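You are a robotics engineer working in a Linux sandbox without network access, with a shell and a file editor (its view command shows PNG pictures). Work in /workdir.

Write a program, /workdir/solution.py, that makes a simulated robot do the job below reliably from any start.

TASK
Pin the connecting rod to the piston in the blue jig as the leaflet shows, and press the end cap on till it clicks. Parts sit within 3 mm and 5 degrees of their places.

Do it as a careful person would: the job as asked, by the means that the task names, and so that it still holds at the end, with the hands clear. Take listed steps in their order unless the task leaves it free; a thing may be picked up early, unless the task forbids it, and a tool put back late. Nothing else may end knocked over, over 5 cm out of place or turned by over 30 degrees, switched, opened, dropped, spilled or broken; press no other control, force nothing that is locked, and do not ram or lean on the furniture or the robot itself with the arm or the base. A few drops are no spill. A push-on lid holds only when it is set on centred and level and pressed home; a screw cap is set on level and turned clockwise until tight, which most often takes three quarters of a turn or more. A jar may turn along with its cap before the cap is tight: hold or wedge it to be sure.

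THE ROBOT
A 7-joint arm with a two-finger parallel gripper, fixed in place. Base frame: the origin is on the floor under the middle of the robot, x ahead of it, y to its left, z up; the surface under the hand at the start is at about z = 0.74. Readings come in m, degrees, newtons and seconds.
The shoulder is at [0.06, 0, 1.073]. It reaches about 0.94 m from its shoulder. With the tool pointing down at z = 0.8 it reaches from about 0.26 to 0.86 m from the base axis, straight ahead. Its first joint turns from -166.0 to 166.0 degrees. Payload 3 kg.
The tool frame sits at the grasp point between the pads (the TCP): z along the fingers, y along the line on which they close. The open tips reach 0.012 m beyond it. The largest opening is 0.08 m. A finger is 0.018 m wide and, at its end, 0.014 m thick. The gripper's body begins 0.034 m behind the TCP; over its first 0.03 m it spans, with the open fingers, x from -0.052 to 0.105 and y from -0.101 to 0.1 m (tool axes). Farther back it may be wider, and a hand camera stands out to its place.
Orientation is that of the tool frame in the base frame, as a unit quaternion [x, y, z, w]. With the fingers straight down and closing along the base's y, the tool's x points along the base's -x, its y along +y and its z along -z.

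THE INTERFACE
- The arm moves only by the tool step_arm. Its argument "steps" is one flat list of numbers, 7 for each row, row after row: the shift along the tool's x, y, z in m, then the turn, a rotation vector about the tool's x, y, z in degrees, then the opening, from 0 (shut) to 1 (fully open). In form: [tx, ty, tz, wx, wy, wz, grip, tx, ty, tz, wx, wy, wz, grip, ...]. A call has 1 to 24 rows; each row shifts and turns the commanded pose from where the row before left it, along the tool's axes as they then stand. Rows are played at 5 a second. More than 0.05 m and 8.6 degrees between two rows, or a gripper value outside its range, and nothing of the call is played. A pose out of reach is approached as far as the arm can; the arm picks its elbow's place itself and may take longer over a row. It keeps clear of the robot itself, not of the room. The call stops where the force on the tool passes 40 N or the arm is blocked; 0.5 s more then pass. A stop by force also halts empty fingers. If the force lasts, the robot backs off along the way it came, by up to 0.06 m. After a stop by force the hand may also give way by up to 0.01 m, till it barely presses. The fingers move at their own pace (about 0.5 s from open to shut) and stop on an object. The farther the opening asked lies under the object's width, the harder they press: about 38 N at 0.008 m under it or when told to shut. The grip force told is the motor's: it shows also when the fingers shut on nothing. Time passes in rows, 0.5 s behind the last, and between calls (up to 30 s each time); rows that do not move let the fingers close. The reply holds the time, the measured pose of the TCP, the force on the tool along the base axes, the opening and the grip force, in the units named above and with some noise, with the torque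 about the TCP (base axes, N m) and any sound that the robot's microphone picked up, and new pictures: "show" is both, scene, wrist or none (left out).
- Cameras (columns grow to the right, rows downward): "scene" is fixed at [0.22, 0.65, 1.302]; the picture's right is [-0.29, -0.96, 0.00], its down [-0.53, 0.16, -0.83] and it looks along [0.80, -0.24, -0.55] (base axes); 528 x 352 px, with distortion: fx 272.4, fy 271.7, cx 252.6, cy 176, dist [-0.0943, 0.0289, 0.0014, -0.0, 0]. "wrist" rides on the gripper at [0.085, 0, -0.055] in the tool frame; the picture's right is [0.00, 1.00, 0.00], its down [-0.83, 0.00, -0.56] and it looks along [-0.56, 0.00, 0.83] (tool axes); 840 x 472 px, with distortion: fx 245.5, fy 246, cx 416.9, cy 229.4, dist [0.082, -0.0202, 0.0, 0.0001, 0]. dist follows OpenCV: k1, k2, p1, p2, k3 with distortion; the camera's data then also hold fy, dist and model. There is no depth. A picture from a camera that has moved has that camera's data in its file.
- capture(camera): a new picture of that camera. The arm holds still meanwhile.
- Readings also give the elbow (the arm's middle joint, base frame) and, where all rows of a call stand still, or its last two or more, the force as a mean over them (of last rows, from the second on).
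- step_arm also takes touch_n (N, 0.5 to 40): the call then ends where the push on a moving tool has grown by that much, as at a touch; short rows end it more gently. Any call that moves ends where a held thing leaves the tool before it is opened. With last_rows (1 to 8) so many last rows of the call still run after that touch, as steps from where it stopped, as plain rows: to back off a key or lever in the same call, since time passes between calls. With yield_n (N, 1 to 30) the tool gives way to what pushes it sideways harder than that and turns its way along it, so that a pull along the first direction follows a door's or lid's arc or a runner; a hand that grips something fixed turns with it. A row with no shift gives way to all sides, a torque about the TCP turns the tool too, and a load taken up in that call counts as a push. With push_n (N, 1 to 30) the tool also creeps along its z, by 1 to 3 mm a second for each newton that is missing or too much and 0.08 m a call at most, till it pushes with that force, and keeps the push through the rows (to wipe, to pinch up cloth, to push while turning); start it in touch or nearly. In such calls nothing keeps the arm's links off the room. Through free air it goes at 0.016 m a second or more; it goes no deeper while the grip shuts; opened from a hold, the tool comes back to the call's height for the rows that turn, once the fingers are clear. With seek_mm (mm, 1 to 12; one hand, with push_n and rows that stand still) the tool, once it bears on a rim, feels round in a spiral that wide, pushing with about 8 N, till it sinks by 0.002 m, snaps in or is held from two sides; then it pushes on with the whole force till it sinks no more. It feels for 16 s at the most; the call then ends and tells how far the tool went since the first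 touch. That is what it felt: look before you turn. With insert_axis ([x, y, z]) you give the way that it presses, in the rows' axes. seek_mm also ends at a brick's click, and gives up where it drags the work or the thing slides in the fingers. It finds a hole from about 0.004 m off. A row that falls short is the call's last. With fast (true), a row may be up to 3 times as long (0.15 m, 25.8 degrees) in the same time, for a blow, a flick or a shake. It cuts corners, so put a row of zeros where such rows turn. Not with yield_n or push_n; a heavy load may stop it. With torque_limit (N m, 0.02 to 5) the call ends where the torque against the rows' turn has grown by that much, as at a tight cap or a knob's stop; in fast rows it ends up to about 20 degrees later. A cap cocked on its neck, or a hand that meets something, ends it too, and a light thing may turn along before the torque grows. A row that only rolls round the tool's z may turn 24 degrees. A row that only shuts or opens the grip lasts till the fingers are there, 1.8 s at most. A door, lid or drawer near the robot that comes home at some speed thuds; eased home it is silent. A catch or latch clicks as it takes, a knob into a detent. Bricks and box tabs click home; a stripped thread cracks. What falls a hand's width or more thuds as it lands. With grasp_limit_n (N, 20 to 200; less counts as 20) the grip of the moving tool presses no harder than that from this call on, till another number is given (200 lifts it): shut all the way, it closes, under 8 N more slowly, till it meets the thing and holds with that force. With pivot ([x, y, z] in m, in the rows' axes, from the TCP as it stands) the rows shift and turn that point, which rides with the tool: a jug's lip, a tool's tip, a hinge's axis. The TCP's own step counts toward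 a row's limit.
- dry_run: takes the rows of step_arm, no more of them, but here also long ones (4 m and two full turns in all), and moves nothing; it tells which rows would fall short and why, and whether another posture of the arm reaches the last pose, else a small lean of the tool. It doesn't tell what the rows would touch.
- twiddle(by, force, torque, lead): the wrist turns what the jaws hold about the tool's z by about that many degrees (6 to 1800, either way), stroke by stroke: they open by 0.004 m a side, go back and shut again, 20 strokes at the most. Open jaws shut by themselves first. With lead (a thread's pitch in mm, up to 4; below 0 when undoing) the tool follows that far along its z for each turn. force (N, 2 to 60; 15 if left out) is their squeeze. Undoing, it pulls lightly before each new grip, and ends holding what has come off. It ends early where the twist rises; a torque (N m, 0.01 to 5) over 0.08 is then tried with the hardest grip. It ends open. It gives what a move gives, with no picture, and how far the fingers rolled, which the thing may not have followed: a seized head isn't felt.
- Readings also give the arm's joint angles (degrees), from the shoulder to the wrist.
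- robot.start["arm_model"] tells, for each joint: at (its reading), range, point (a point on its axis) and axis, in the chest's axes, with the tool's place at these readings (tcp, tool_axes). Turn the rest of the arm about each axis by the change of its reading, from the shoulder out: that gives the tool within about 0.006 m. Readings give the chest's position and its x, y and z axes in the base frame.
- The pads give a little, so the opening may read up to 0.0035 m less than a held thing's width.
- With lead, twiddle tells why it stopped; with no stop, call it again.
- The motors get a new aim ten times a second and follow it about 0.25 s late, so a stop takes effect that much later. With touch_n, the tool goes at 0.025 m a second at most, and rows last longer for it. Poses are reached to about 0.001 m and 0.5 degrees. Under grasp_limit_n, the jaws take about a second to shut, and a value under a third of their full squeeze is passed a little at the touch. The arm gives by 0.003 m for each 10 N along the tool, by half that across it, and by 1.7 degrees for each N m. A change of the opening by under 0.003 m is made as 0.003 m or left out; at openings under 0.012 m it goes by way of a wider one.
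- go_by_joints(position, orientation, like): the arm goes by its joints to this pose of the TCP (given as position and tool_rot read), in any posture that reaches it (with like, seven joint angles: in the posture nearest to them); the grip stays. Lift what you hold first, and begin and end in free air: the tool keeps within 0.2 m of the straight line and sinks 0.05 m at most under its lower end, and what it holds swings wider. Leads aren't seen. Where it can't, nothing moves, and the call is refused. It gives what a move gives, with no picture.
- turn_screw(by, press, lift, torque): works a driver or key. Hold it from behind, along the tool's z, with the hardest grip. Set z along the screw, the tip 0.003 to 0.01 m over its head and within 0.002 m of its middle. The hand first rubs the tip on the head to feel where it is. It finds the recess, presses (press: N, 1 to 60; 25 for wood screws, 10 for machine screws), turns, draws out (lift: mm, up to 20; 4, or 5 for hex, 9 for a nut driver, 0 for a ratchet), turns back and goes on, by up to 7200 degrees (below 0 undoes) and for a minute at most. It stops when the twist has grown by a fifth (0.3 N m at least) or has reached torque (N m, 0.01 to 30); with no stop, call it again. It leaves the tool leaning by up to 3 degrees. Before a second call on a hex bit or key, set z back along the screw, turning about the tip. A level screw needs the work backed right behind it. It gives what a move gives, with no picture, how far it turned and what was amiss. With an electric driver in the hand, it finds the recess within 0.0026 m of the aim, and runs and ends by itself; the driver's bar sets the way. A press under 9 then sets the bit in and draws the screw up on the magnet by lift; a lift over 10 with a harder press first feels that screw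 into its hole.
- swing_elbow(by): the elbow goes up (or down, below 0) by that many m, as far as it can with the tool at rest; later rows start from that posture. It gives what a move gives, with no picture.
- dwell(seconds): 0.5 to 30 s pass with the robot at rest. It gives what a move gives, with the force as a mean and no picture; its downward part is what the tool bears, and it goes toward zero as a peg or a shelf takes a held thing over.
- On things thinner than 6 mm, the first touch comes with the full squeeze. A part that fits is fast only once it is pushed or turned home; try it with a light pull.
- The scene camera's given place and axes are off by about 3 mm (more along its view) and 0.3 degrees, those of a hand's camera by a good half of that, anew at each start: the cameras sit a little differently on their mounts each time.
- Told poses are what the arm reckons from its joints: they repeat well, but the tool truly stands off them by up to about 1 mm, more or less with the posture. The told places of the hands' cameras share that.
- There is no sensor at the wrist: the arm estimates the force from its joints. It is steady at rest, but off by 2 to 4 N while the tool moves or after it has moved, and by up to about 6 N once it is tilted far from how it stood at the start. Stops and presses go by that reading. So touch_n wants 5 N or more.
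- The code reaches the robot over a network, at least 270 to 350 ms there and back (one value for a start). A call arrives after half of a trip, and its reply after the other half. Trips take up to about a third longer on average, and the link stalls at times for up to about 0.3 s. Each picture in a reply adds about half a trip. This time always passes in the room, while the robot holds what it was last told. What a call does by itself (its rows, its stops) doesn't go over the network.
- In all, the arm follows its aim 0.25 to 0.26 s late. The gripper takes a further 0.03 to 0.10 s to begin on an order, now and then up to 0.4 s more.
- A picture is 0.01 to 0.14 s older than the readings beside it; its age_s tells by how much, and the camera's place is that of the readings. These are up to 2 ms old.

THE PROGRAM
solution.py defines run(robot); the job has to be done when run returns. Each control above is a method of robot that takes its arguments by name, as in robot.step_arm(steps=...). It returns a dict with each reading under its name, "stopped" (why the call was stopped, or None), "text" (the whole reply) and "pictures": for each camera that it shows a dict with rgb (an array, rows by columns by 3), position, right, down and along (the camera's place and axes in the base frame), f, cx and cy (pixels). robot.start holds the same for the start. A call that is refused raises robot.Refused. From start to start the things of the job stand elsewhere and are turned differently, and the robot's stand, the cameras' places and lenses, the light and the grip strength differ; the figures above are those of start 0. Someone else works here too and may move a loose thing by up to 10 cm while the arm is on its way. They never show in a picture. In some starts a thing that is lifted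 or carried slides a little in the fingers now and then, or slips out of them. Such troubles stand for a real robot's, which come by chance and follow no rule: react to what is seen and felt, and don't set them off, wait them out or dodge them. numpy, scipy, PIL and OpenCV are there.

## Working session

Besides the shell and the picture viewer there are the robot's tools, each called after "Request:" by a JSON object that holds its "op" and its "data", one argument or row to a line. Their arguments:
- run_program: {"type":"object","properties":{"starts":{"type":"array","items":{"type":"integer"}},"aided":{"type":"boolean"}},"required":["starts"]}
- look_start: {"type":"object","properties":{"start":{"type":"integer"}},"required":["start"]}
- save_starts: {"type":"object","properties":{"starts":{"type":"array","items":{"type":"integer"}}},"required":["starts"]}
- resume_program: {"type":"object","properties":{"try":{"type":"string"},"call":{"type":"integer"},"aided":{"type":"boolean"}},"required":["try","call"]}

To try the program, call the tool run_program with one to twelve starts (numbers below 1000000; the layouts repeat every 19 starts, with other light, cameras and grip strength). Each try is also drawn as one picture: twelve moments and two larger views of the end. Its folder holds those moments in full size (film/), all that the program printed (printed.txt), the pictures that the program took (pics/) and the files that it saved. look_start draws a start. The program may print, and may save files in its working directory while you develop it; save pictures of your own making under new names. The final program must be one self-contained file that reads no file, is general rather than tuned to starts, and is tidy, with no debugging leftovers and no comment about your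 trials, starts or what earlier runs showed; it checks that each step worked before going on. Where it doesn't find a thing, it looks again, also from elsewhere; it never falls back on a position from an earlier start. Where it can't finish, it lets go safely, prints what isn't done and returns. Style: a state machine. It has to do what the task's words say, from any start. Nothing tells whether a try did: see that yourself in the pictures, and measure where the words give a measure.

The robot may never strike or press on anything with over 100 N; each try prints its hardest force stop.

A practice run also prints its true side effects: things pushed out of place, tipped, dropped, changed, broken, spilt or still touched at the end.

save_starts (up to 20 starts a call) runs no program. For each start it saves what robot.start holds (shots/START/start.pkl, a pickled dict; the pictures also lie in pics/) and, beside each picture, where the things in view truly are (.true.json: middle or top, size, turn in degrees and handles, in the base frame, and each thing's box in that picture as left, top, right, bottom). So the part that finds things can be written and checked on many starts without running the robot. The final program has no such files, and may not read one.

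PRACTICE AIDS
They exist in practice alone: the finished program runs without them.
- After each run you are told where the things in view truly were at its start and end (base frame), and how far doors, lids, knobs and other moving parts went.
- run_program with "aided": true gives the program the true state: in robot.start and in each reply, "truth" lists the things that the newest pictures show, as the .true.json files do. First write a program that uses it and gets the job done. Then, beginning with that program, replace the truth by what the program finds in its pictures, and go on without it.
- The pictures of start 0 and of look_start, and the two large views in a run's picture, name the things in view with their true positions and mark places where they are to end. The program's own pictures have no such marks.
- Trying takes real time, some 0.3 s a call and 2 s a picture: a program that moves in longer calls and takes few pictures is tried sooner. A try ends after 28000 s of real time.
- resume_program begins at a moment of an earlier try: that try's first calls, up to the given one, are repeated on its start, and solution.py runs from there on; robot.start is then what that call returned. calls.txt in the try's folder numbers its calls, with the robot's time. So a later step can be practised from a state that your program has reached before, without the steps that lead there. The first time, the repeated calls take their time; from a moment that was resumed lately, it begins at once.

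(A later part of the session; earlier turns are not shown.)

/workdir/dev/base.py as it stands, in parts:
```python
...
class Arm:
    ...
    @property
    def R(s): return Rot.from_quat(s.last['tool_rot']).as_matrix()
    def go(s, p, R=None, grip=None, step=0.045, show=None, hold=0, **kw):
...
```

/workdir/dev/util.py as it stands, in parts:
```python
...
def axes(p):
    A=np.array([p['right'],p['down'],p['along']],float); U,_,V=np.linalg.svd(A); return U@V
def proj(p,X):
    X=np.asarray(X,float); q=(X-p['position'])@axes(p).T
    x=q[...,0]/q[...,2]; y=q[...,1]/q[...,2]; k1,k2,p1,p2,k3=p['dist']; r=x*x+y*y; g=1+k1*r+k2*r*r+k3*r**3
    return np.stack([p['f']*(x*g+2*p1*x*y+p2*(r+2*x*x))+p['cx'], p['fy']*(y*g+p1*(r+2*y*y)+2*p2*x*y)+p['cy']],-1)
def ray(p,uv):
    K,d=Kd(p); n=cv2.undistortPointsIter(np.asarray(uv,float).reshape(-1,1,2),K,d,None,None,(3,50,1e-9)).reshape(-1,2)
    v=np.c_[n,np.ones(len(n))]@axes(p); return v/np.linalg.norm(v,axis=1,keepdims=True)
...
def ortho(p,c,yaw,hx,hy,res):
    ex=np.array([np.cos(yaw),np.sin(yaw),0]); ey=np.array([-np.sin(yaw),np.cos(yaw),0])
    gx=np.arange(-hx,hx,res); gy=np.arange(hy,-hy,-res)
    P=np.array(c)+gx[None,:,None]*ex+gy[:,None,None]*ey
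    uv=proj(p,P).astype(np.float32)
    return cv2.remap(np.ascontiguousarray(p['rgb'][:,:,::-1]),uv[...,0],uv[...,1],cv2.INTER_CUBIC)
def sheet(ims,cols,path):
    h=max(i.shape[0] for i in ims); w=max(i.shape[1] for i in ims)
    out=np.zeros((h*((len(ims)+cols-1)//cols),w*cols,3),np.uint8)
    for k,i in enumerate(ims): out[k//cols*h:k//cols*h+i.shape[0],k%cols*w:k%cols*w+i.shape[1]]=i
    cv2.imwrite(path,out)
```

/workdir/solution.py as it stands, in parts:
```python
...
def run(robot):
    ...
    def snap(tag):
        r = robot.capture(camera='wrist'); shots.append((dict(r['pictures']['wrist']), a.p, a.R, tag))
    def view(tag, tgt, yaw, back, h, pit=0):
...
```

View /workdir/pics/a.png

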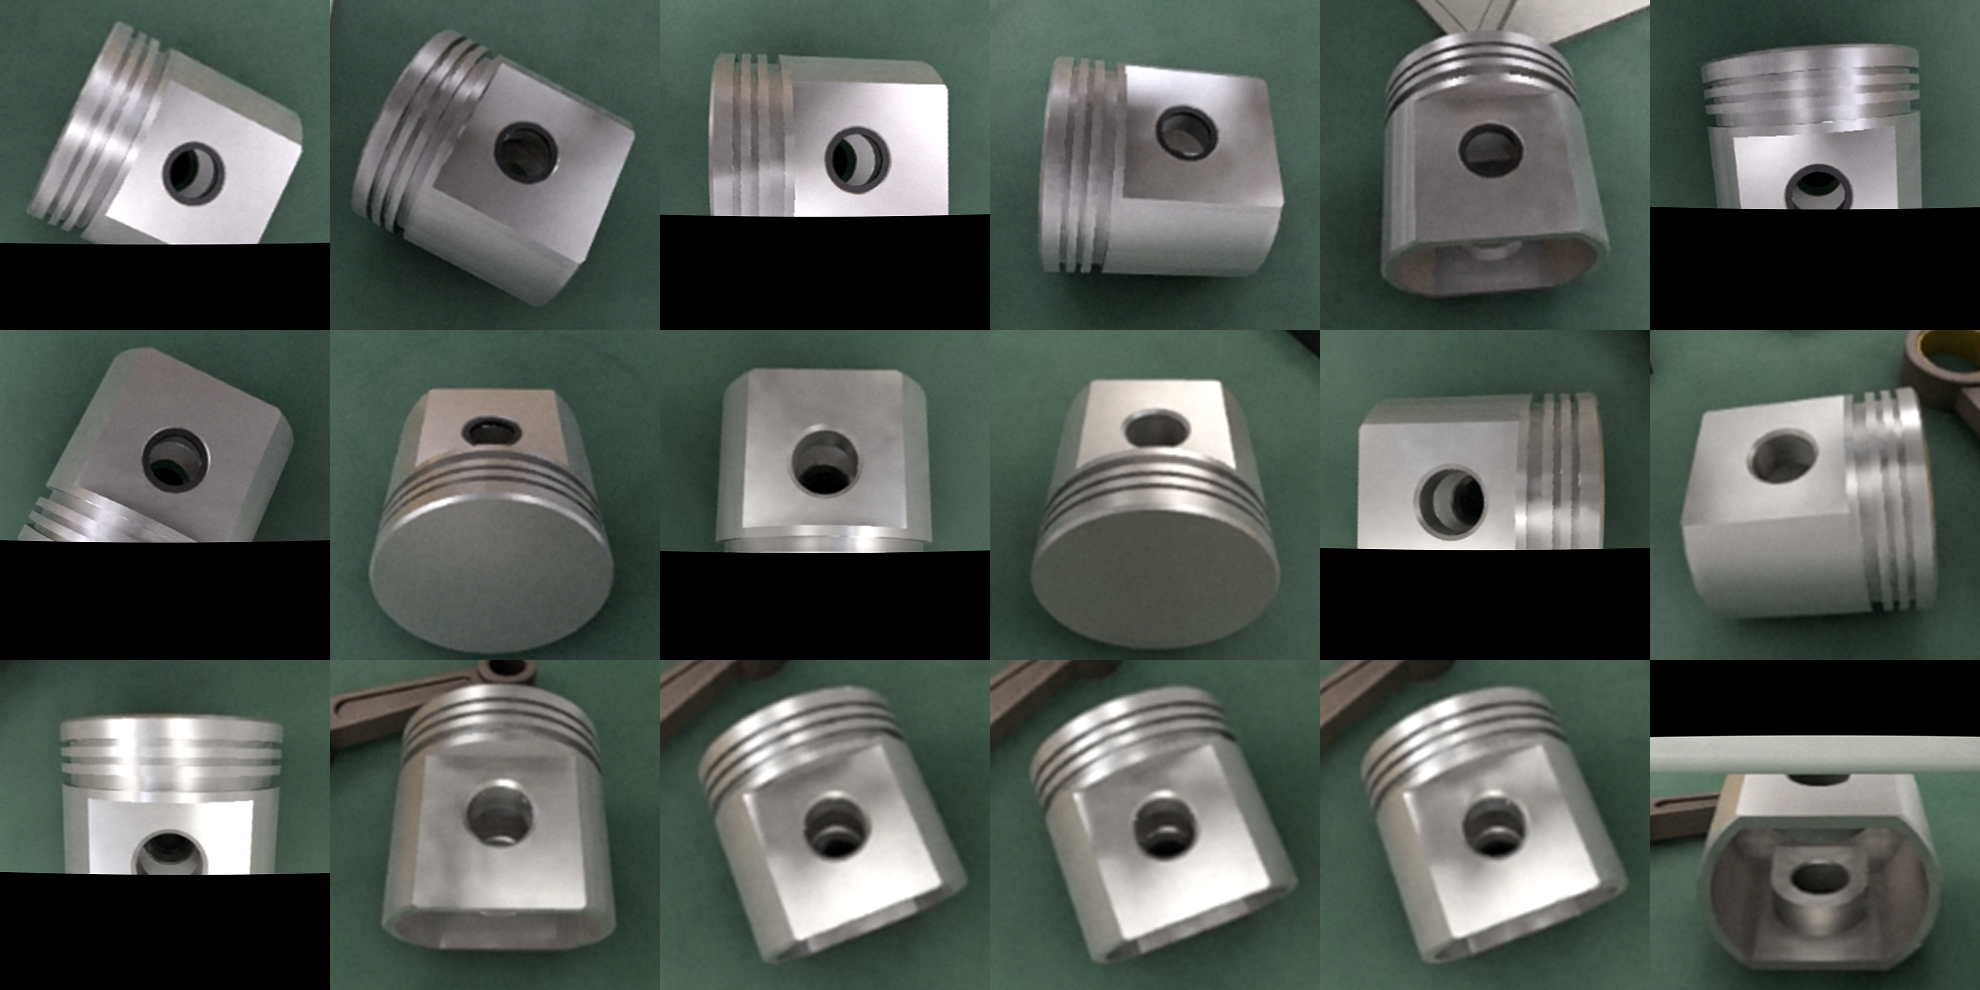

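View /workdir/pics/b.png

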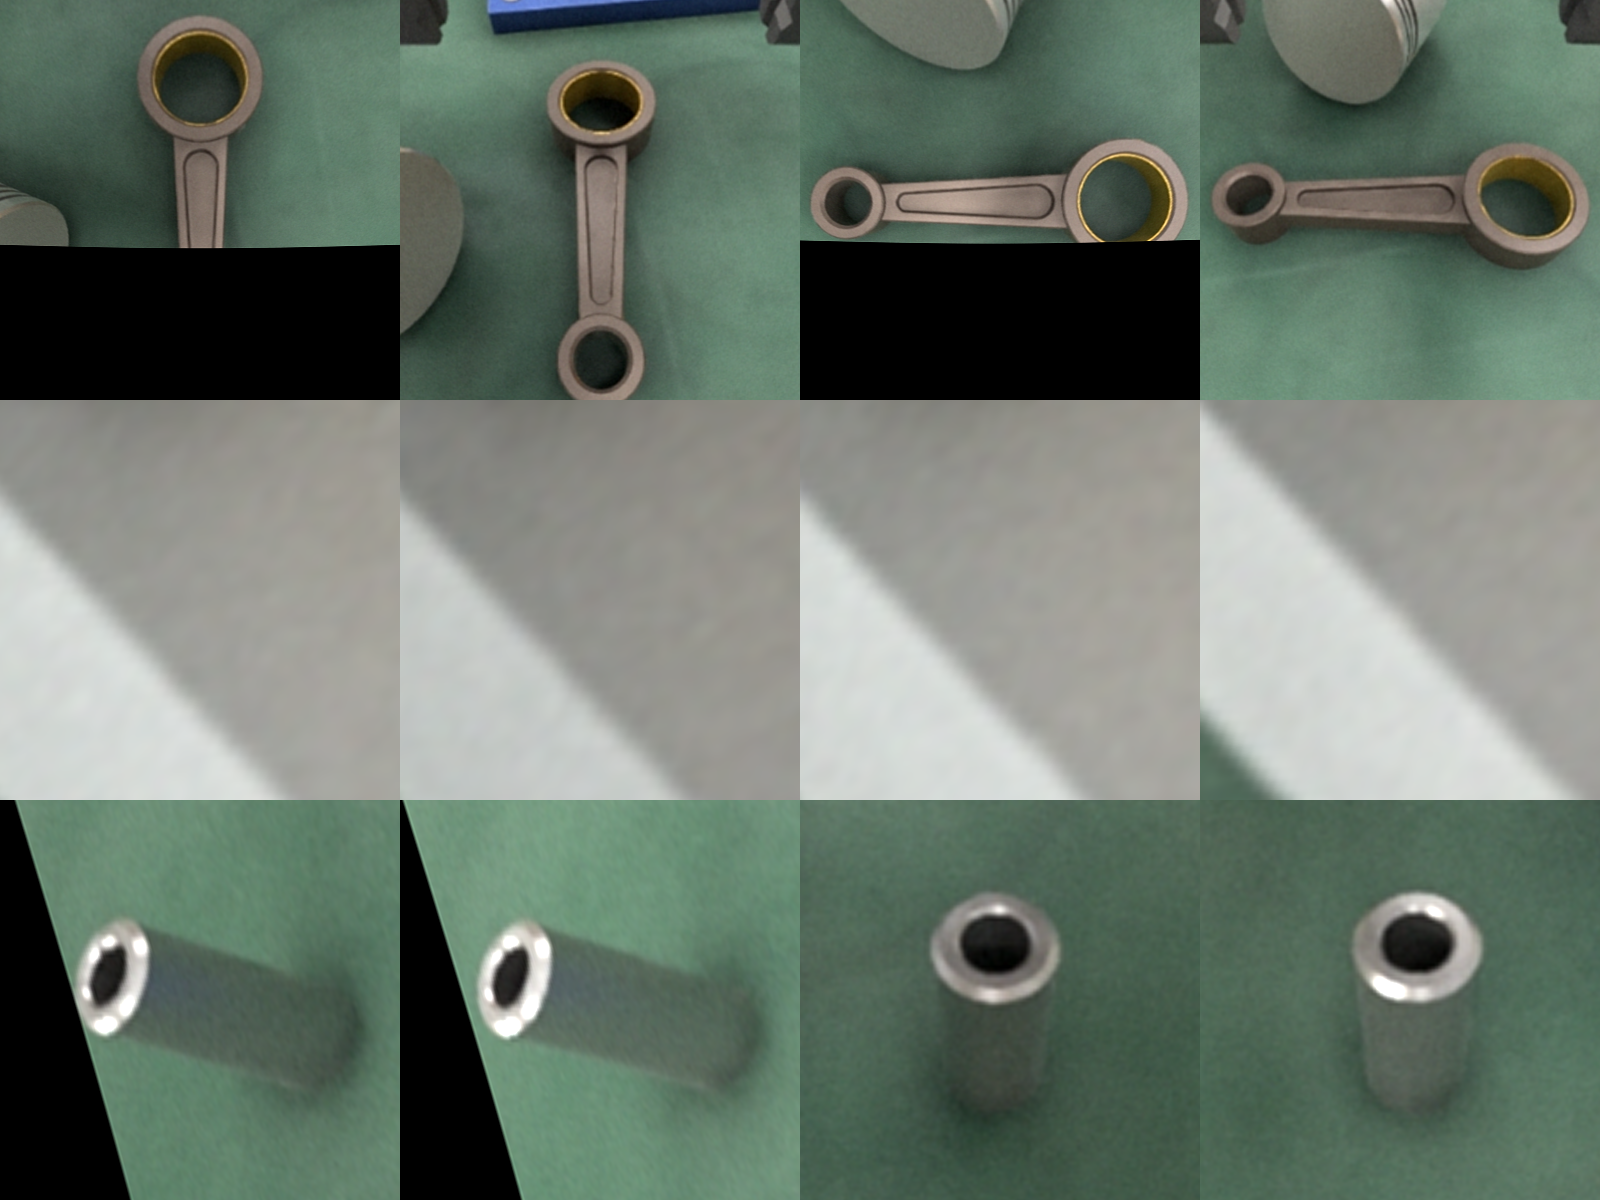

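```bash
cd /workdir; sed -n '22,30p' runs/003_start4/calls.txt | cut -c1-260; python3 -c "
import sys; sys.path.insert(0,'dev')
from util import *
S=pickle.load(open('runs/003_start4/shots.pkl','rb'))
for s in S[16:]: print(s[3],np.round(s[0]['position'],3),round(np.degrees(np.arctan2(-s[2][1,0],-s[2][0,0]))), end=' | ')
print()
S=pickle.load(open('runs/002_start0/shots.pkl','rb'))
def tri(*obs):
    A=np.zeros((3,3));b=np.zeros(3)
    for i,uv in obs:
        p=S[i][0]; d=ray(p,[uv])[0]; M=np.eye(3)-np.outer(d,d); A+=M; b+=M@p['position']
    return np.linalg.solve(A,b).round(4)
print(tri((6,(80,121)),(7,(367,126))), tri((6,(537,124)),(7,(826,122)),(11,(349,86))),tri((6,(504,250)),(7,(717,253)),(11,(512,86))))
print('dowel',tri((6,(264,194)),(7,(544,193))),tri((6,(284,246)),(7,(530,245))))
def z(i,x0,y0,x1,y1,k):
    im=cv2.resize(S[i][0]['rgb'][y0:y1,x0:x1,::-1],None,fx=k,fy=k,interpolation=cv2.INTER_CUBIC)
    im=np.clip(im*1.3,0,255).astype(np.uint8)
    for x in range(-(-x0//20)*20,x1,20): cv2.line(im,(int((x-x0+.5)*k),0),(int((x-x0+.5)*k),8),(0,255,255)); cv2.putText(im,str(x),(int((x-x0)*k)-10,20),0,0.4,(0,255,255))
    for y in range(-(-y0//20)*20,y1,20): cv2.line(im,(0,int((y-y0+.5)*k)),(8,int((y-y0+.5)*k)),(0,255,255)); cv2.putText(im,str(y),(10,int((y-y0)*k)+5),0,0.4,(0,255,255))
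    return im
a=z(6,30,85,580,275,3); b=z(11,315,45,550,375,3); c=z(10,270,100,530,340,3)
out=np.zeros((a.shape[0]+b.shape[0],1650,3),np.uint8); out[:a.shape[0]]=a; out[a.shape[0]:,:b.shape[1]]=b; out[a.shape[0]:a.shape[0]+c.shape[0],800:800+c.shape[1]]=c
cv2.imwrite('pics/a.png',out)
"
```

```text
22 31.2 s step_arm
23 32.8 s step_arm
24 33.2 s capture
25 34.7 s step_arm
26 36.6 s step_arm
27 37.7 s step_arm
28 38.0 s capture
29 39.3 s step_arm
30 40.3 s step_arm
cap [0.459 0.15  0.915] -90 | cap [0.459 0.15  0.915] -90 | cap [0.459 0.15  0.915] -90 | cap [0.466 0.144 0.914] -91 | pin [0.469 0.144 0.915] -91 | pin [0.473 0.142 0.915] -91 | pin [0.679 0.052 0.854] 90 | pin [0.679 0.152 0.854] -90 | jig [0.569 0.031 0.879] 0 | jig [0.489 0.031 0.881] 0 | jig [0.574 0.016 0.879] 45 | jig [ 0.519 -0.04   0.88 ] 45 | jig [0.589 0.01  0.88 ] 90 | jig [ 0.589 -0.07   0.879] 90 | jig [0.607 0.021 0.88 ] 150 | jig [0.589 0.049 0.88 ] -90 | jig [0.588 0.13  0.88 ] -90 | jig [0.575 0.044 0.88 ] -45 | jig [0.518 0.1   0.88 ] -45 | 
[0.5975 0.0763 0.7492] [0.5978 0.2891 0.7509] [0.6756 0.2891 0.7505]
dowel [0.6226 0.1605 0.7728] [0.6521 0.161  0.7743]
```

View /workdir/pics/a.png

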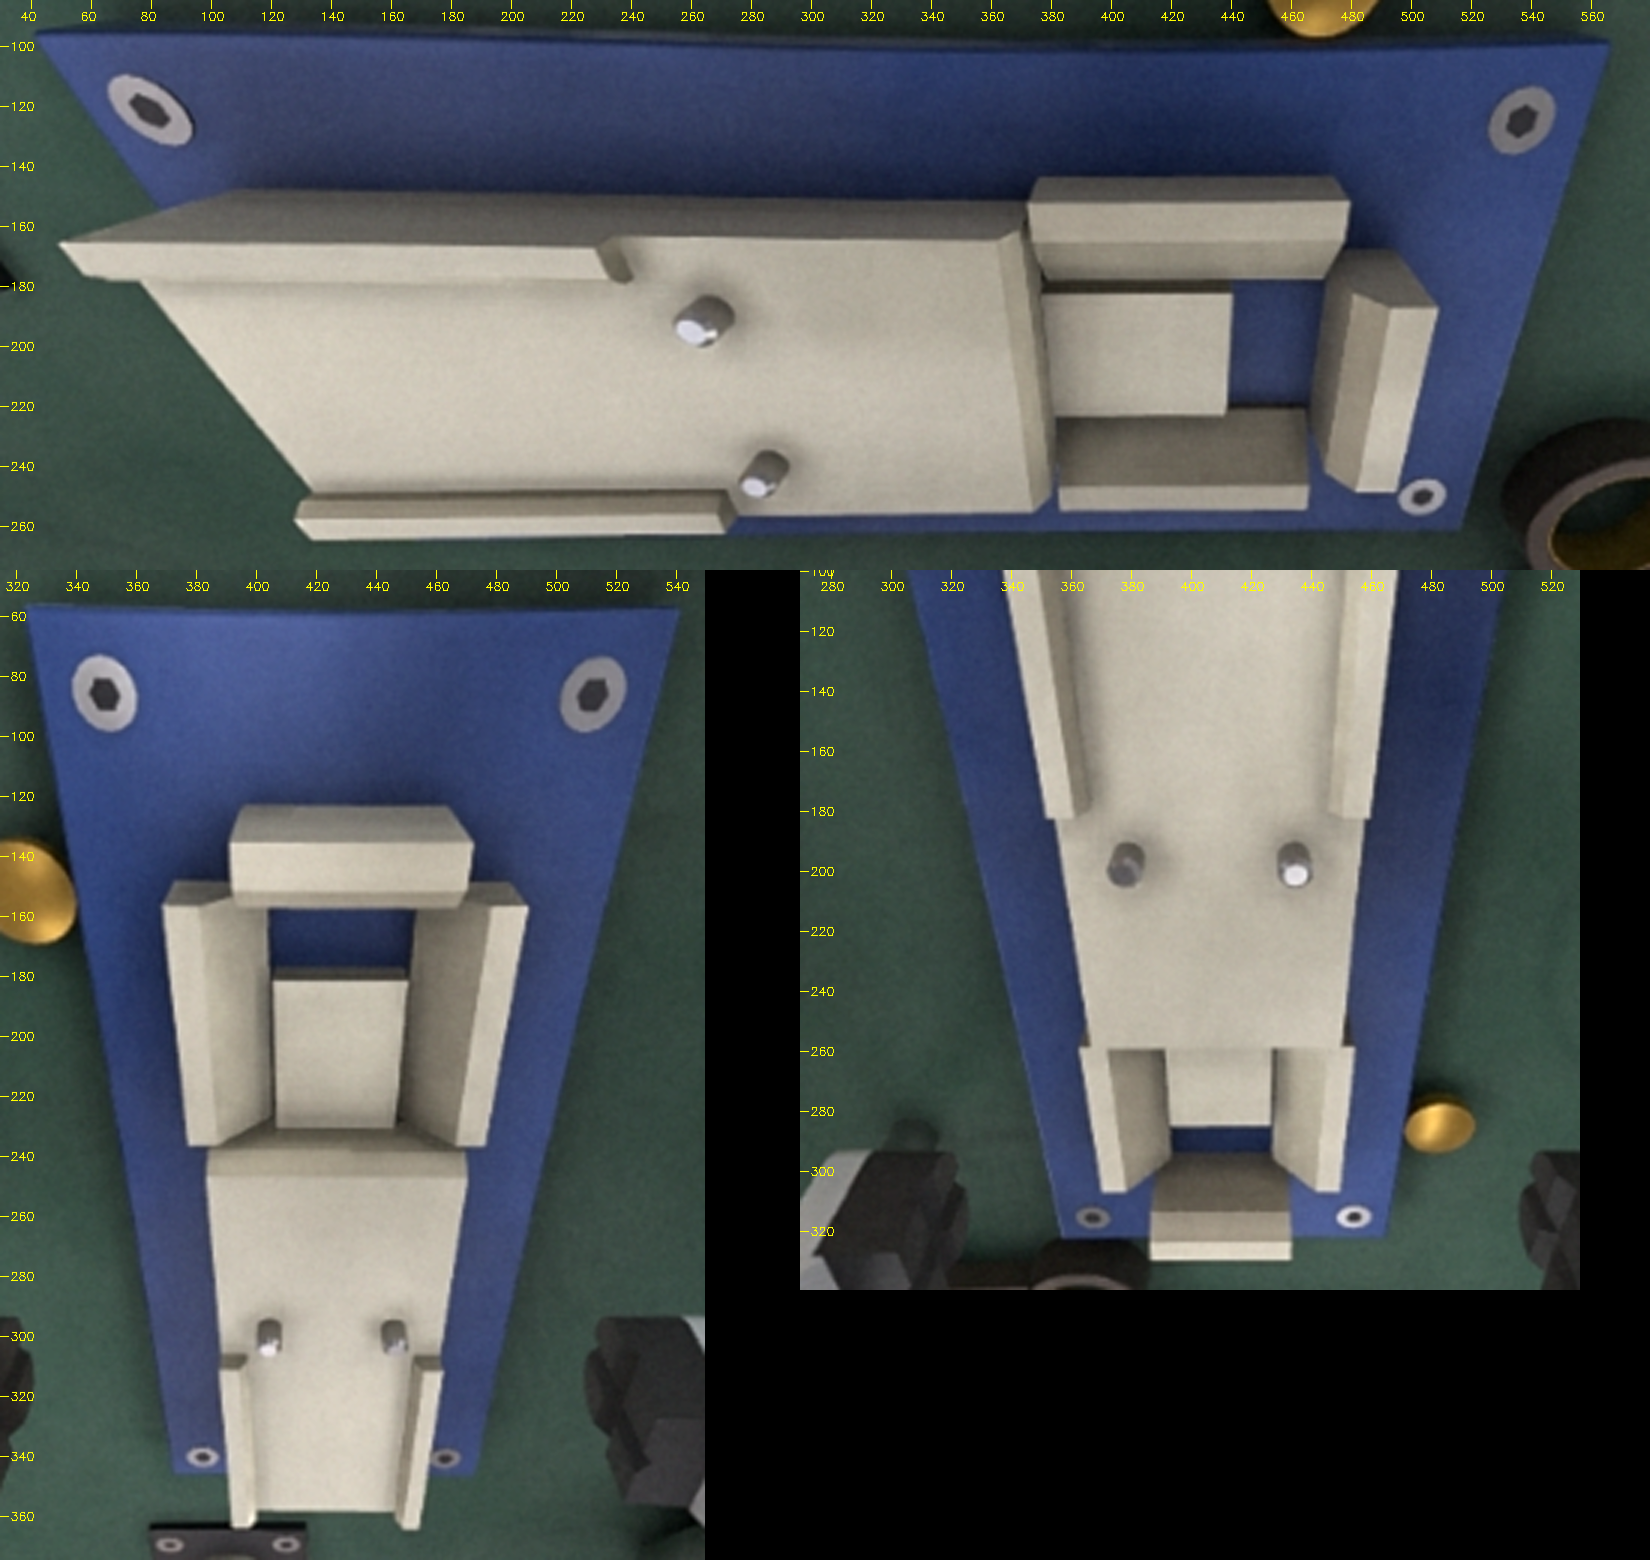

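```bash
cd /workdir; cat > dev/ba.py <<'EOF'
import sys; sys.path.insert(0,'dev')
from util import *
from scipy.optimize import least_squares
from scipy.spatial.transform import Rotation as Rot
S=pickle.load(open('runs/002_start0/shots.pkl','rb'))
O={6:dict(plR=[(42,95),None],plF=[(566,98),(517,261)],scR=[(80,121.5),None],scF=[(537,124.5),(504,250)],wobR=[(376,143.5),None],wobF=[(473,143),None],wotR=[(372,152),(383,254)],wotF=[(479.5,151.5),(465,254)],witR=[(373.5,165),(383,246)],witF=[(477,165),(466,246)],wibF=[None,(465,221)],pad=[(440,182),(438.5,223)],stB=[(509,187),(495,248.5)],stF=[(493,187),(481.5,248.5)],stC=[(480,181),(471,241)],sbB=[(494,168),None],slF=[(362,164.5),(374,255)],slC=[(370,161.5),(381,249.5)],roF=[(228,167),(271,262)],roR=[(49,165.5),(134,264.5)],riF=[(234,177.5),(269,255.5)],rbF=[None,(272,247.5)],dow=[(260,195),(282,246)]),
11:dict(plF=[(323,56),(541,57.5)],plR=[(372.5,346),(473,346.5)],scF=[(349.5,86),(512,86)],scR=[(382,340),(463,340.5)],sbB=[(396,123),(464,123.5)],stB=[(391,135),(472,135.5)],stF=[(391.5,151.5),(471.5,152)],wobF=[(372,148),(485,149)],wotF=[(369,156),(490.5,157)],witF=[(382,156),(478,157)],wotR=[(377,236),(476,236.5)],witR=[(387,236),(466.5,236.5)],pad=[(405.5,181.5),(450,181.5)],slF=[(383.5,247),(470,247.5)],slC=[(384,238),(469.5,238)],dow=[(404,304),(447,304)],roF=[(387.5,311),(462,311.5)],riF=[(395,311),(455,311.5)],roR=[(392,363.5),(454,364)]),
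10:dict(plF=[(465,322),(357,322)],scF=[(454,315),(367,315.5)],stB=[(433,329),(386.5,329)],stF=[(433.5,323.5),(386,323.5)],stC=[(432.5,313),(386.5,313)],wotF=[(449,306.5),(370,307)],witF=[(441.5,306.5),(378,307)],wibF=[(427,296),(393,296)],pad=[(426.5,284.5),(393,284.5)],slF=[(451,258.5),(366,259.5)],dow=[(435,201),(378,201)],roF=[(459.5,182),(351.5,182)],riF=[(450.5,182),(361,182)],rbF=[(446,180.5),(365.5,180.5)])}
names=sorted({k for v in O.values() for k in v if k!='wobR'})
def cam(i,x):
    p=dict(S[i][0]); R=S[i][2]; D=R@Rot.from_rotvec(x[3:6]).as_matrix()@R.T
    p['position']=p['position']+R@x[:3]
    for k in('right','down','along'): p[k]=D@p[k]
    return p
def res(x):
    r=[x[:3]/0.0015*.4,x[3:6]/0.003*.4]; Rj=Rot.from_euler('z',x[8]).as_matrix(); P=dict(zip(names,x[9:].reshape(-1,3)))
    r.append([(P['scF'][0]+P['scR'][0])*1e4])
    for i,v in O.items():
        p=cam(i,x)
        for n,uv in v.items():
            for sg,u in zip((1,-1),uv):
                if u is not None and n in P: r.append(proj(p,Rj@(P[n]*[1,sg,1])+[x[6],x[7],0.74])-u)
    return np.concatenate(r)
x0=np.r_[np.zeros(6),0.637,0.183,np.pi/2,np.tile([0.02,0.02,0.02],len(names))]
o=least_squares(res,x0,x_scale=0.001); print(np.std(o.fun),o.x[:3]*1e3,np.degrees(o.x[3:6]),o.x[6:8],np.degrees(o.x[8]))
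for n,p in zip(names,o.x[9:].reshape(-1,3)): print(n,(p*1e3).round(1))
EOF
python3 dev/ba.py
```

```text
0.328377130809316 [ 0.85190595 -0.50846395 -0.05668106] [-0.01486938  0.03872113 -0.24920965] [0.63635626 0.18319249] 90.03347274313714
dow [-23.3  15.   34.7]
pad [60.7 13.  15.2]
plF [117.5  50.    7.8]
plR [-115.9   49.9    9.5]
rbF [-32.4  20.8  29.2]
riF [-32.9  22.4  32.9]
roF [-33.1  27.2  33.1]
roR [-102.9   27.2   33.6]
sbB [90.4 18.   8.5]
scF [106.7  39.3   8.9]
scR [-106.7   39.2    9.6]
slC [26.  27.  23.3]
slF [22.7 27.3 28.3]
stB [90.5 18.1 33.5]
stC [78.9 18.1 27. ]
stF [83.3 18.4 33.6]
wibF [77.6 14.1 12. ]
witF [77.4 24.8 22.7]
witR [27.2 25.1 22.7]
wobF [77.3 31.5  8.7]
wotF [77.5 31.2 22.7]
wotR [27.  31.2 22.6]
```

```bash
cd /workdir; mkdir -p src; cat > src/10_geometry.py <<'EOF'
"""Pins a connecting rod to a piston in the blue jig and presses the end cap on.

The job runs as a state machine (class Job). Things are found by colour in the hand camera's
pictures and measured by fitting their edges; every move is checked against a model of the bench.
Lengths are in metres unless a name says mm. A pose is a 4 x 4 matrix in the base frame.
"""
import itertools

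import cv2
import numpy as np
from scipy.spatial import ConvexHull
from scipy.spatial.transform import Rotation

MM = 1e-3
X, Y, Z = np.eye(3)


# ---------------------------------------------------------------- geometry

def pose(position=(0, 0, 0), rotation=None):
    result = np.eye(4)
    result[:3, 3] = position
    if rotation is not None:
        result[:3, :3] = rotation
    return result


def turn(axis, degrees):
    return pose(rotation=cv2.Rodrigues(np.radians(degrees) * np.asarray(axis, float))[0])


def shift_mm(x=0.0, y=0.0, z=0.0):
    return pose(np.array([x, y, z]) * MM)


def twist(vector):
    """The pose for three shifts and a rotation vector."""
    return pose(vector[:3], cv2.Rodrigues(np.asarray(vector[3:], float))[0])


def inverse(frame):
    return pose(-frame[:3, :3].T @ frame[:3, 3], frame[:3, :3].T)


def apply(frame, points):
    return np.asarray(points) @ frame[:3, :3].T + frame[:3, 3]


def moved(frame, shift):
    return pose(frame[:3, 3] + shift, frame[:3, :3])


def unit(vectors):
    return vectors / np.maximum(np.linalg.norm(vectors, axis=-1, keepdims=True), 1e-12)


def heading(vector):
    return np.degrees(np.arctan2(vector[1], vector[0]))


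def wrap(degrees, middle=0.0):
    return (degrees - middle + 180.0) % 360.0 - 180.0 + middle


def angle_between(a, b):
    return np.degrees(np.arccos(np.clip(unit(a) @ unit(b), -1, 1)))


def rotation_vector(frame):
    return Rotation.from_matrix(frame[:3, :3]).as_rotvec()


def swing(source, target):
    """The shortest turn that takes one direction to another."""
    return turn(unit(np.cross(source, target)), angle_between(source, target))


def gap(a, b):
    return float(np.linalg.norm(a[:3, 3] - b[:3, 3]))


class Shape:
    """A rigid thing as convex pieces, with points along the edges that a picture can show."""

    def __init__(self, pieces_mm, rings_mm=(), spacing_mm=3.0):
        self.hulls = [ConvexHull(np.asarray(piece, float) * MM) for piece in pieces_mm]
        self.planes = [np.unique(hull.equations.round(7), axis=0) for hull in self.hulls]
        self.corners = [hull.points[hull.vertices] for hull in self.hulls]
        self.vertices = np.vstack(self.corners)
        rows = [row for hull in self.hulls for row in self._hull_edges(hull, spacing_mm * MM)]
        rows += [row for ring in rings_mm for row in self._ring_edges(*ring, spacing_mm)]
        rows = np.array(rows)
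        rows = rows[self.distance(rows[:, :3]) > -0.4 * MM]
        self.points, self.tangents, self.normals_a, self.normals_b = np.split(rows[:, :12], 4, axis=1)
        self.sharp, self.lengths = rows[:, 12] > 0, rows[:, 13]

    @staticmethod
    def _hull_edges(hull, spacing):
        for face, neighbours in enumerate(hull.neighbors):
            for opposite, other in enumerate(neighbours):
                a, b = hull.equations[face, :3], hull.equations[other, :3]
                if other < face or a @ b > 0.9999:
                    continue
                start, end = hull.points[np.delete(hull.simplices[face], opposite)]
                length = np.linalg.norm(end - start)
                count = max(1, round(length / spacing))
                for part in (np.arange(count) + 0.5) / count:
                    yield np.r_[start + part * (end - start), unit(end - start), a, b, a @ b < 0.9, length / count]

    @staticmethod
    def _ring_edges(centre, radius, normal, spacing):
        u = np.roll(np.abs(normal), 1)
        v = np.cross(normal, u)
        count = max(24, round(2 * np.pi * radius / spacing))
        for angle in np.arange(count) * 2 * np.pi / count:
            point = np.add(centre, radius * (np.cos(angle) * u + np.sin(angle) * v))
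            tangent = np.cos(angle) * v - np.sin(angle) * u
            yield np.r_[point * MM, tangent, normal, normal, 1, 2 * np.pi * radius * MM / count]

    def distance(self, points):
        """Signed distance of points to the shape; never too large outside it."""
        return np.min([(points @ planes[:, :3].T + planes[:, 3]).max(axis=1) for planes in self.planes], axis=0)

    def hides(self, points, eye, grow=-0.25 * MM):
        """Which points the shape hides from the eye, all in the shape's frame."""
        hidden = np.zeros(len(points), bool)
        for planes in self.planes:
            here = points @ planes[:, :3].T + planes[:, 3] - grow
            there = planes[:, :3] @ eye + planes[:, 3] - grow
            with np.errstate(divide='ignore', invalid='ignore'):
                crossing = here / (here - there)
            enters = np.where(here > 0, np.where(there > 0, np.inf, crossing), 0).max(axis=1)
            leaves = np.where((here <= 0) & (there > 0), crossing, 1).min(axis=1)
            hidden |= enters < leaves
        return hidden

    def facing(self, eye):
        """Which edge points show as a crease or an outline from the eye."""
        sight = eye - self.points
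        a, b = (sight * self.normals_a).sum(axis=-1) > 0, (sight * self.normals_b).sum(axis=-1) > 0
        return np.where(self.sharp, a | b, a ^ b)


def box(xs, ys, zs):
    return list(itertools.product(xs, ys, zs))


def prism_y(profile_xz, ys):
    return [(x, y, z) for x, z in profile_xz for y in ys]


def prism_x(profile_yz, xs):
    return [(x, y, z) for y, z in profile_yz for x in xs]


def circle(radius, sides=48):
    angles = np.arange(sides) * 2 * np.pi / sides
    return radius * np.c_[np.cos(angles), np.sin(angles)]


def turned(profile_rz, x=0.0, y=0.0, sides=48):
    """A body of revolution about an upright axis."""
    return [(x + u, y + v, z) for radius, z in profile_rz for u, v in circle(radius, sides)]


def mirrored(*pieces):
    return [np.array(piece) * (1, side, 1) for piece in pieces for side in (1, -1)]


EOF
cat > dev/fixt.py <<'EOF'
import sys; sys.path.insert(0,'dev')
from util import *
import json
exec(open('src/10_geometry.py').read())
ims=[]
for i in range(19):
    s=pickle.load(open(f'shots/{i}/start.pkl','rb'))
    w=s['pictures']['wrist']; T=pose(s['position'],Rotation.from_quat(s['tool_rot']).as_matrix()); C=pose(w['position'],axes(w).T)
    M=inverse(T)@C
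    # jig search
    res=0.005; tot=0
    g=np.arange(-1.1,1.1,res); P=np.stack(np.meshgrid(g,g,indexing='xy')+(np.full((len(g),len(g)),0.752),),-1)
    maps=[]
    for p in s['pictures'].values():
        q=(P-p['position'])@axes(p).T; ok=(q[...,2]>0.02)&(np.hypot(q[...,0],q[...,1])<2.0*q[...,2])
        uv=proj(p,P); uv[~ok]=-9; im=cv2.remap(p['rgb'].astype(np.float32),*uv.astype(np.float32).transpose(2,0,1),cv2.INTER_LINEAR)
        seen=im.sum(-1)>0; L=np.log(im+6)
        blue=np.clip((L[...,2]-L[...,1]-0.15)/0.2,0,1); green=np.clip((L[...,1]-np.maximum(L[...,0],L[...,2])-0.04)/0.08,0,1)
        maps.append((blue*seen,green*seen,(1-blue)*(1-green)*seen*np.clip((L[...,1]-4.2)/0.5,0,1)))
    best=(-1,)
    k=np.arange(-32,33)*res; kx,ky=np.meshgrid(k,k)
    for a in range(0,180,3):
        c,sn=np.cos(np.radians(a)),np.sin(np.radians(a)); u=abs(kx*c+ky*sn); v=abs(-kx*sn+ky*c)
        plate=(u<0.117)&(v<0.05); mid=(u<0.095)&(v<0.025); ring=(u<0.145)&(v<0.08)&~plate
        sc=0
        for m in maps:
            f=[cv2.filter2D(mm.astype(np.float32),-1,(kk/kk.sum()).astype(np.float32)) for mm,kk in zip(m,(plate&~mid,ring,mid))]
            sc=sc+f[0]*f[1]*f[2]
        j=np.unravel_index(sc.argmax(),sc.shape)
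        if sc[j]>best[0]: best=(sc[j],g[j[1]],g[j[0]],a)
    az=heading([best[1]-.06,best[2]])
    print(i,np.round(best,3),'az',round(az),'rel',round(wrap(az-best[3]+90)),'mount',(M[:3,3]*1e3).round(1),np.degrees(rotation_vector(M)).round(2), w['dist'],w['cx'],w['cy'])
    o=ortho(w,(best[1],best[2],0.75),np.radians(best[3]),0.3,0.1,0.0012); cv2.line(o,(250,0),(250,200),(0,0,255)); cv2.line(o,(0,83),(500,83),(0,0,255)); cv2.putText(o,str(i),(5,25),0,1,(0,0,255),2); ims.append(o)
sheet(ims,3,'pics/a.png')
EOF
python3 dev/fixt.py
```

```text
0 [ 0.457  0.63   0.18  87.   ] az 18 rel 21 mount [ 84.3   0.4 -55. ] [-26.71 -26.82  87.07] [ 0.082  -0.0202  0.      0.0001  0.    ] 416.9 229.4
1 [0.569 0.02  0.685 3.   ] az 93 rel -180 mount [ 84.5  -0.5 -54.9] [-26.91 -26.85  87.03] [ 0.082  -0.0202  0.      0.0001  0.    ] 416.9 229.4
2 [ 0.395  0.635  0.235 93.   ] az 22 rel 19 mount [ 84.8   0.6 -55.2] [-26.83 -26.86  87.09] [ 0.082  -0.0202  0.      0.0001  0.    ] 416.9 229.4
3 [ 0.584  0.635  0.125 93.   ] az 12 rel 9 mount [ 84.8  -0.7 -55. ] [-26.7  -26.85  87.1 ] [ 0.082  -0.0202  0.      0.0001  0.    ] 416.9 229.4
4 [7.06e-01 5.85e-01 3.00e-02 9.30e+01] az 3 rel 0 mount [ 86.2   0.  -54.7] [-26.83 -26.79  87.02] [ 0.082  -0.0202  0.      0.0001  0.    ] 416.9 229.4
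5 [ 0.659  0.585  0.13  87.   ] az 14 rel 17 mount [ 85.6   0.6 -54.9] [-26.9  -26.89  87.08] [ 0.082  -0.0202  0.      0.0001  0.    ] 416.9 229.4
6 [5.11e-01 5.85e-01 8.50e-02 9.30e+01] az 9 rel 6 mount [ 84.5  -0.3 -54.8] [-26.72 -26.83  87.18] [ 0.082  -0.0202  0.      0.0001  0.    ] 416.9 229.4
7 [ 0.507  0.63   0.17  93.   ] az 17 rel 14 mount [ 85.6   0.4 -55. ] [-26.87 -26.91  86.99] [ 0.082  -0.0202  0.      0.0001  0.    ] 416.9 229.4
8 [ 0.551  0.685  0.135 93.   ] az 12 rel 9 mount [ 85.7  -0.1 -55. ] [-26.87 -26.82  87.05] [ 0.082  -0.0202  0.      0.0001  0.    ] 416.9 229.4
9 [ 0.338  0.63   0.175 93.   ] az 17 rel 14 mount [ 85.6   0.4 -54.6] [-26.73 -26.78  87.1 ] [ 0.082  -0.0202  0.      0.0001  0.    ] 416.9 229.4
10 [  0.618   0.275   0.635 177.   ] az 71 rel -16 mount [ 85.8  -0.1 -54.7] [-26.82 -26.89  87.1 ] [ 0.082  -0.0202  0.      0.0001  0.    ] 416.9 229.4
11 [ 0.534  0.58   0.18  87.   ] az 19 rel 22 mount [ 84.7   0.3 -55.2] [-26.77 -26.82  87.05] [ 0.082  -0.0202  0.      0.0001  0.    ] 416.9 229.4
12 [ 0.373  0.58   0.13  93.   ] az 14 rel 11 mount [ 85.2  -0.6 -54.9] [-26.83 -26.84  87.01] [ 0.082  -0.0202  0.      0.0001  0.    ] 416.9 229.4
13 [ 0.487  0.58   0.125 87.   ] az 14 rel 17 mount [ 84.4   0.2 -54.9] [-26.77 -26.86  87.04] [ 0.082  -0.0202  0.      0.0001  0.    ] 416.9 229.4
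14 [ 0.549  0.63   0.13  93.   ] az 13 rel 10 mount [ 84.7  -0.3 -55.1] [-26.75 -26.74  87.08] [ 0.082  -0.0202  0.      0.0001  0.    ] 416.9 229.4
15 [3.12e-01 6.85e-01 7.50e-02 9.30e+01] az 7 rel 4 mount [ 85.8  -0.2 -54.9] [-26.79 -26.76  87.14] [ 0.082  -0.0202  0.      0.0001  0.    ] 416.9 229.4
16 [ 0.541  0.58   0.13  87.   ] az 14 rel 17 mount [ 85.9   0.1 -54.9] [-26.69 -26.8   87.2 ] [ 0.082  -0.0202  0.      0.0001  0.    ] 416.9 229.4
17 [ 0.555  0.585  0.125 87.   ] az 13 rel 16 mount [ 85.3   0.4 -54.8] [-26.77 -26.86  87.13] [ 0.082  -0.0202  0.      0.0001  0.    ] 416.9 229.4
18 [ 0.494  0.585  0.18  93.   ] az 19 rel 16 mount [ 85.4   0.3 -54.7] [-26.85 -26.81  87.16] [ 0.082  -0.0202  0.      0.0001  0.    ] 416.9 229.4
```

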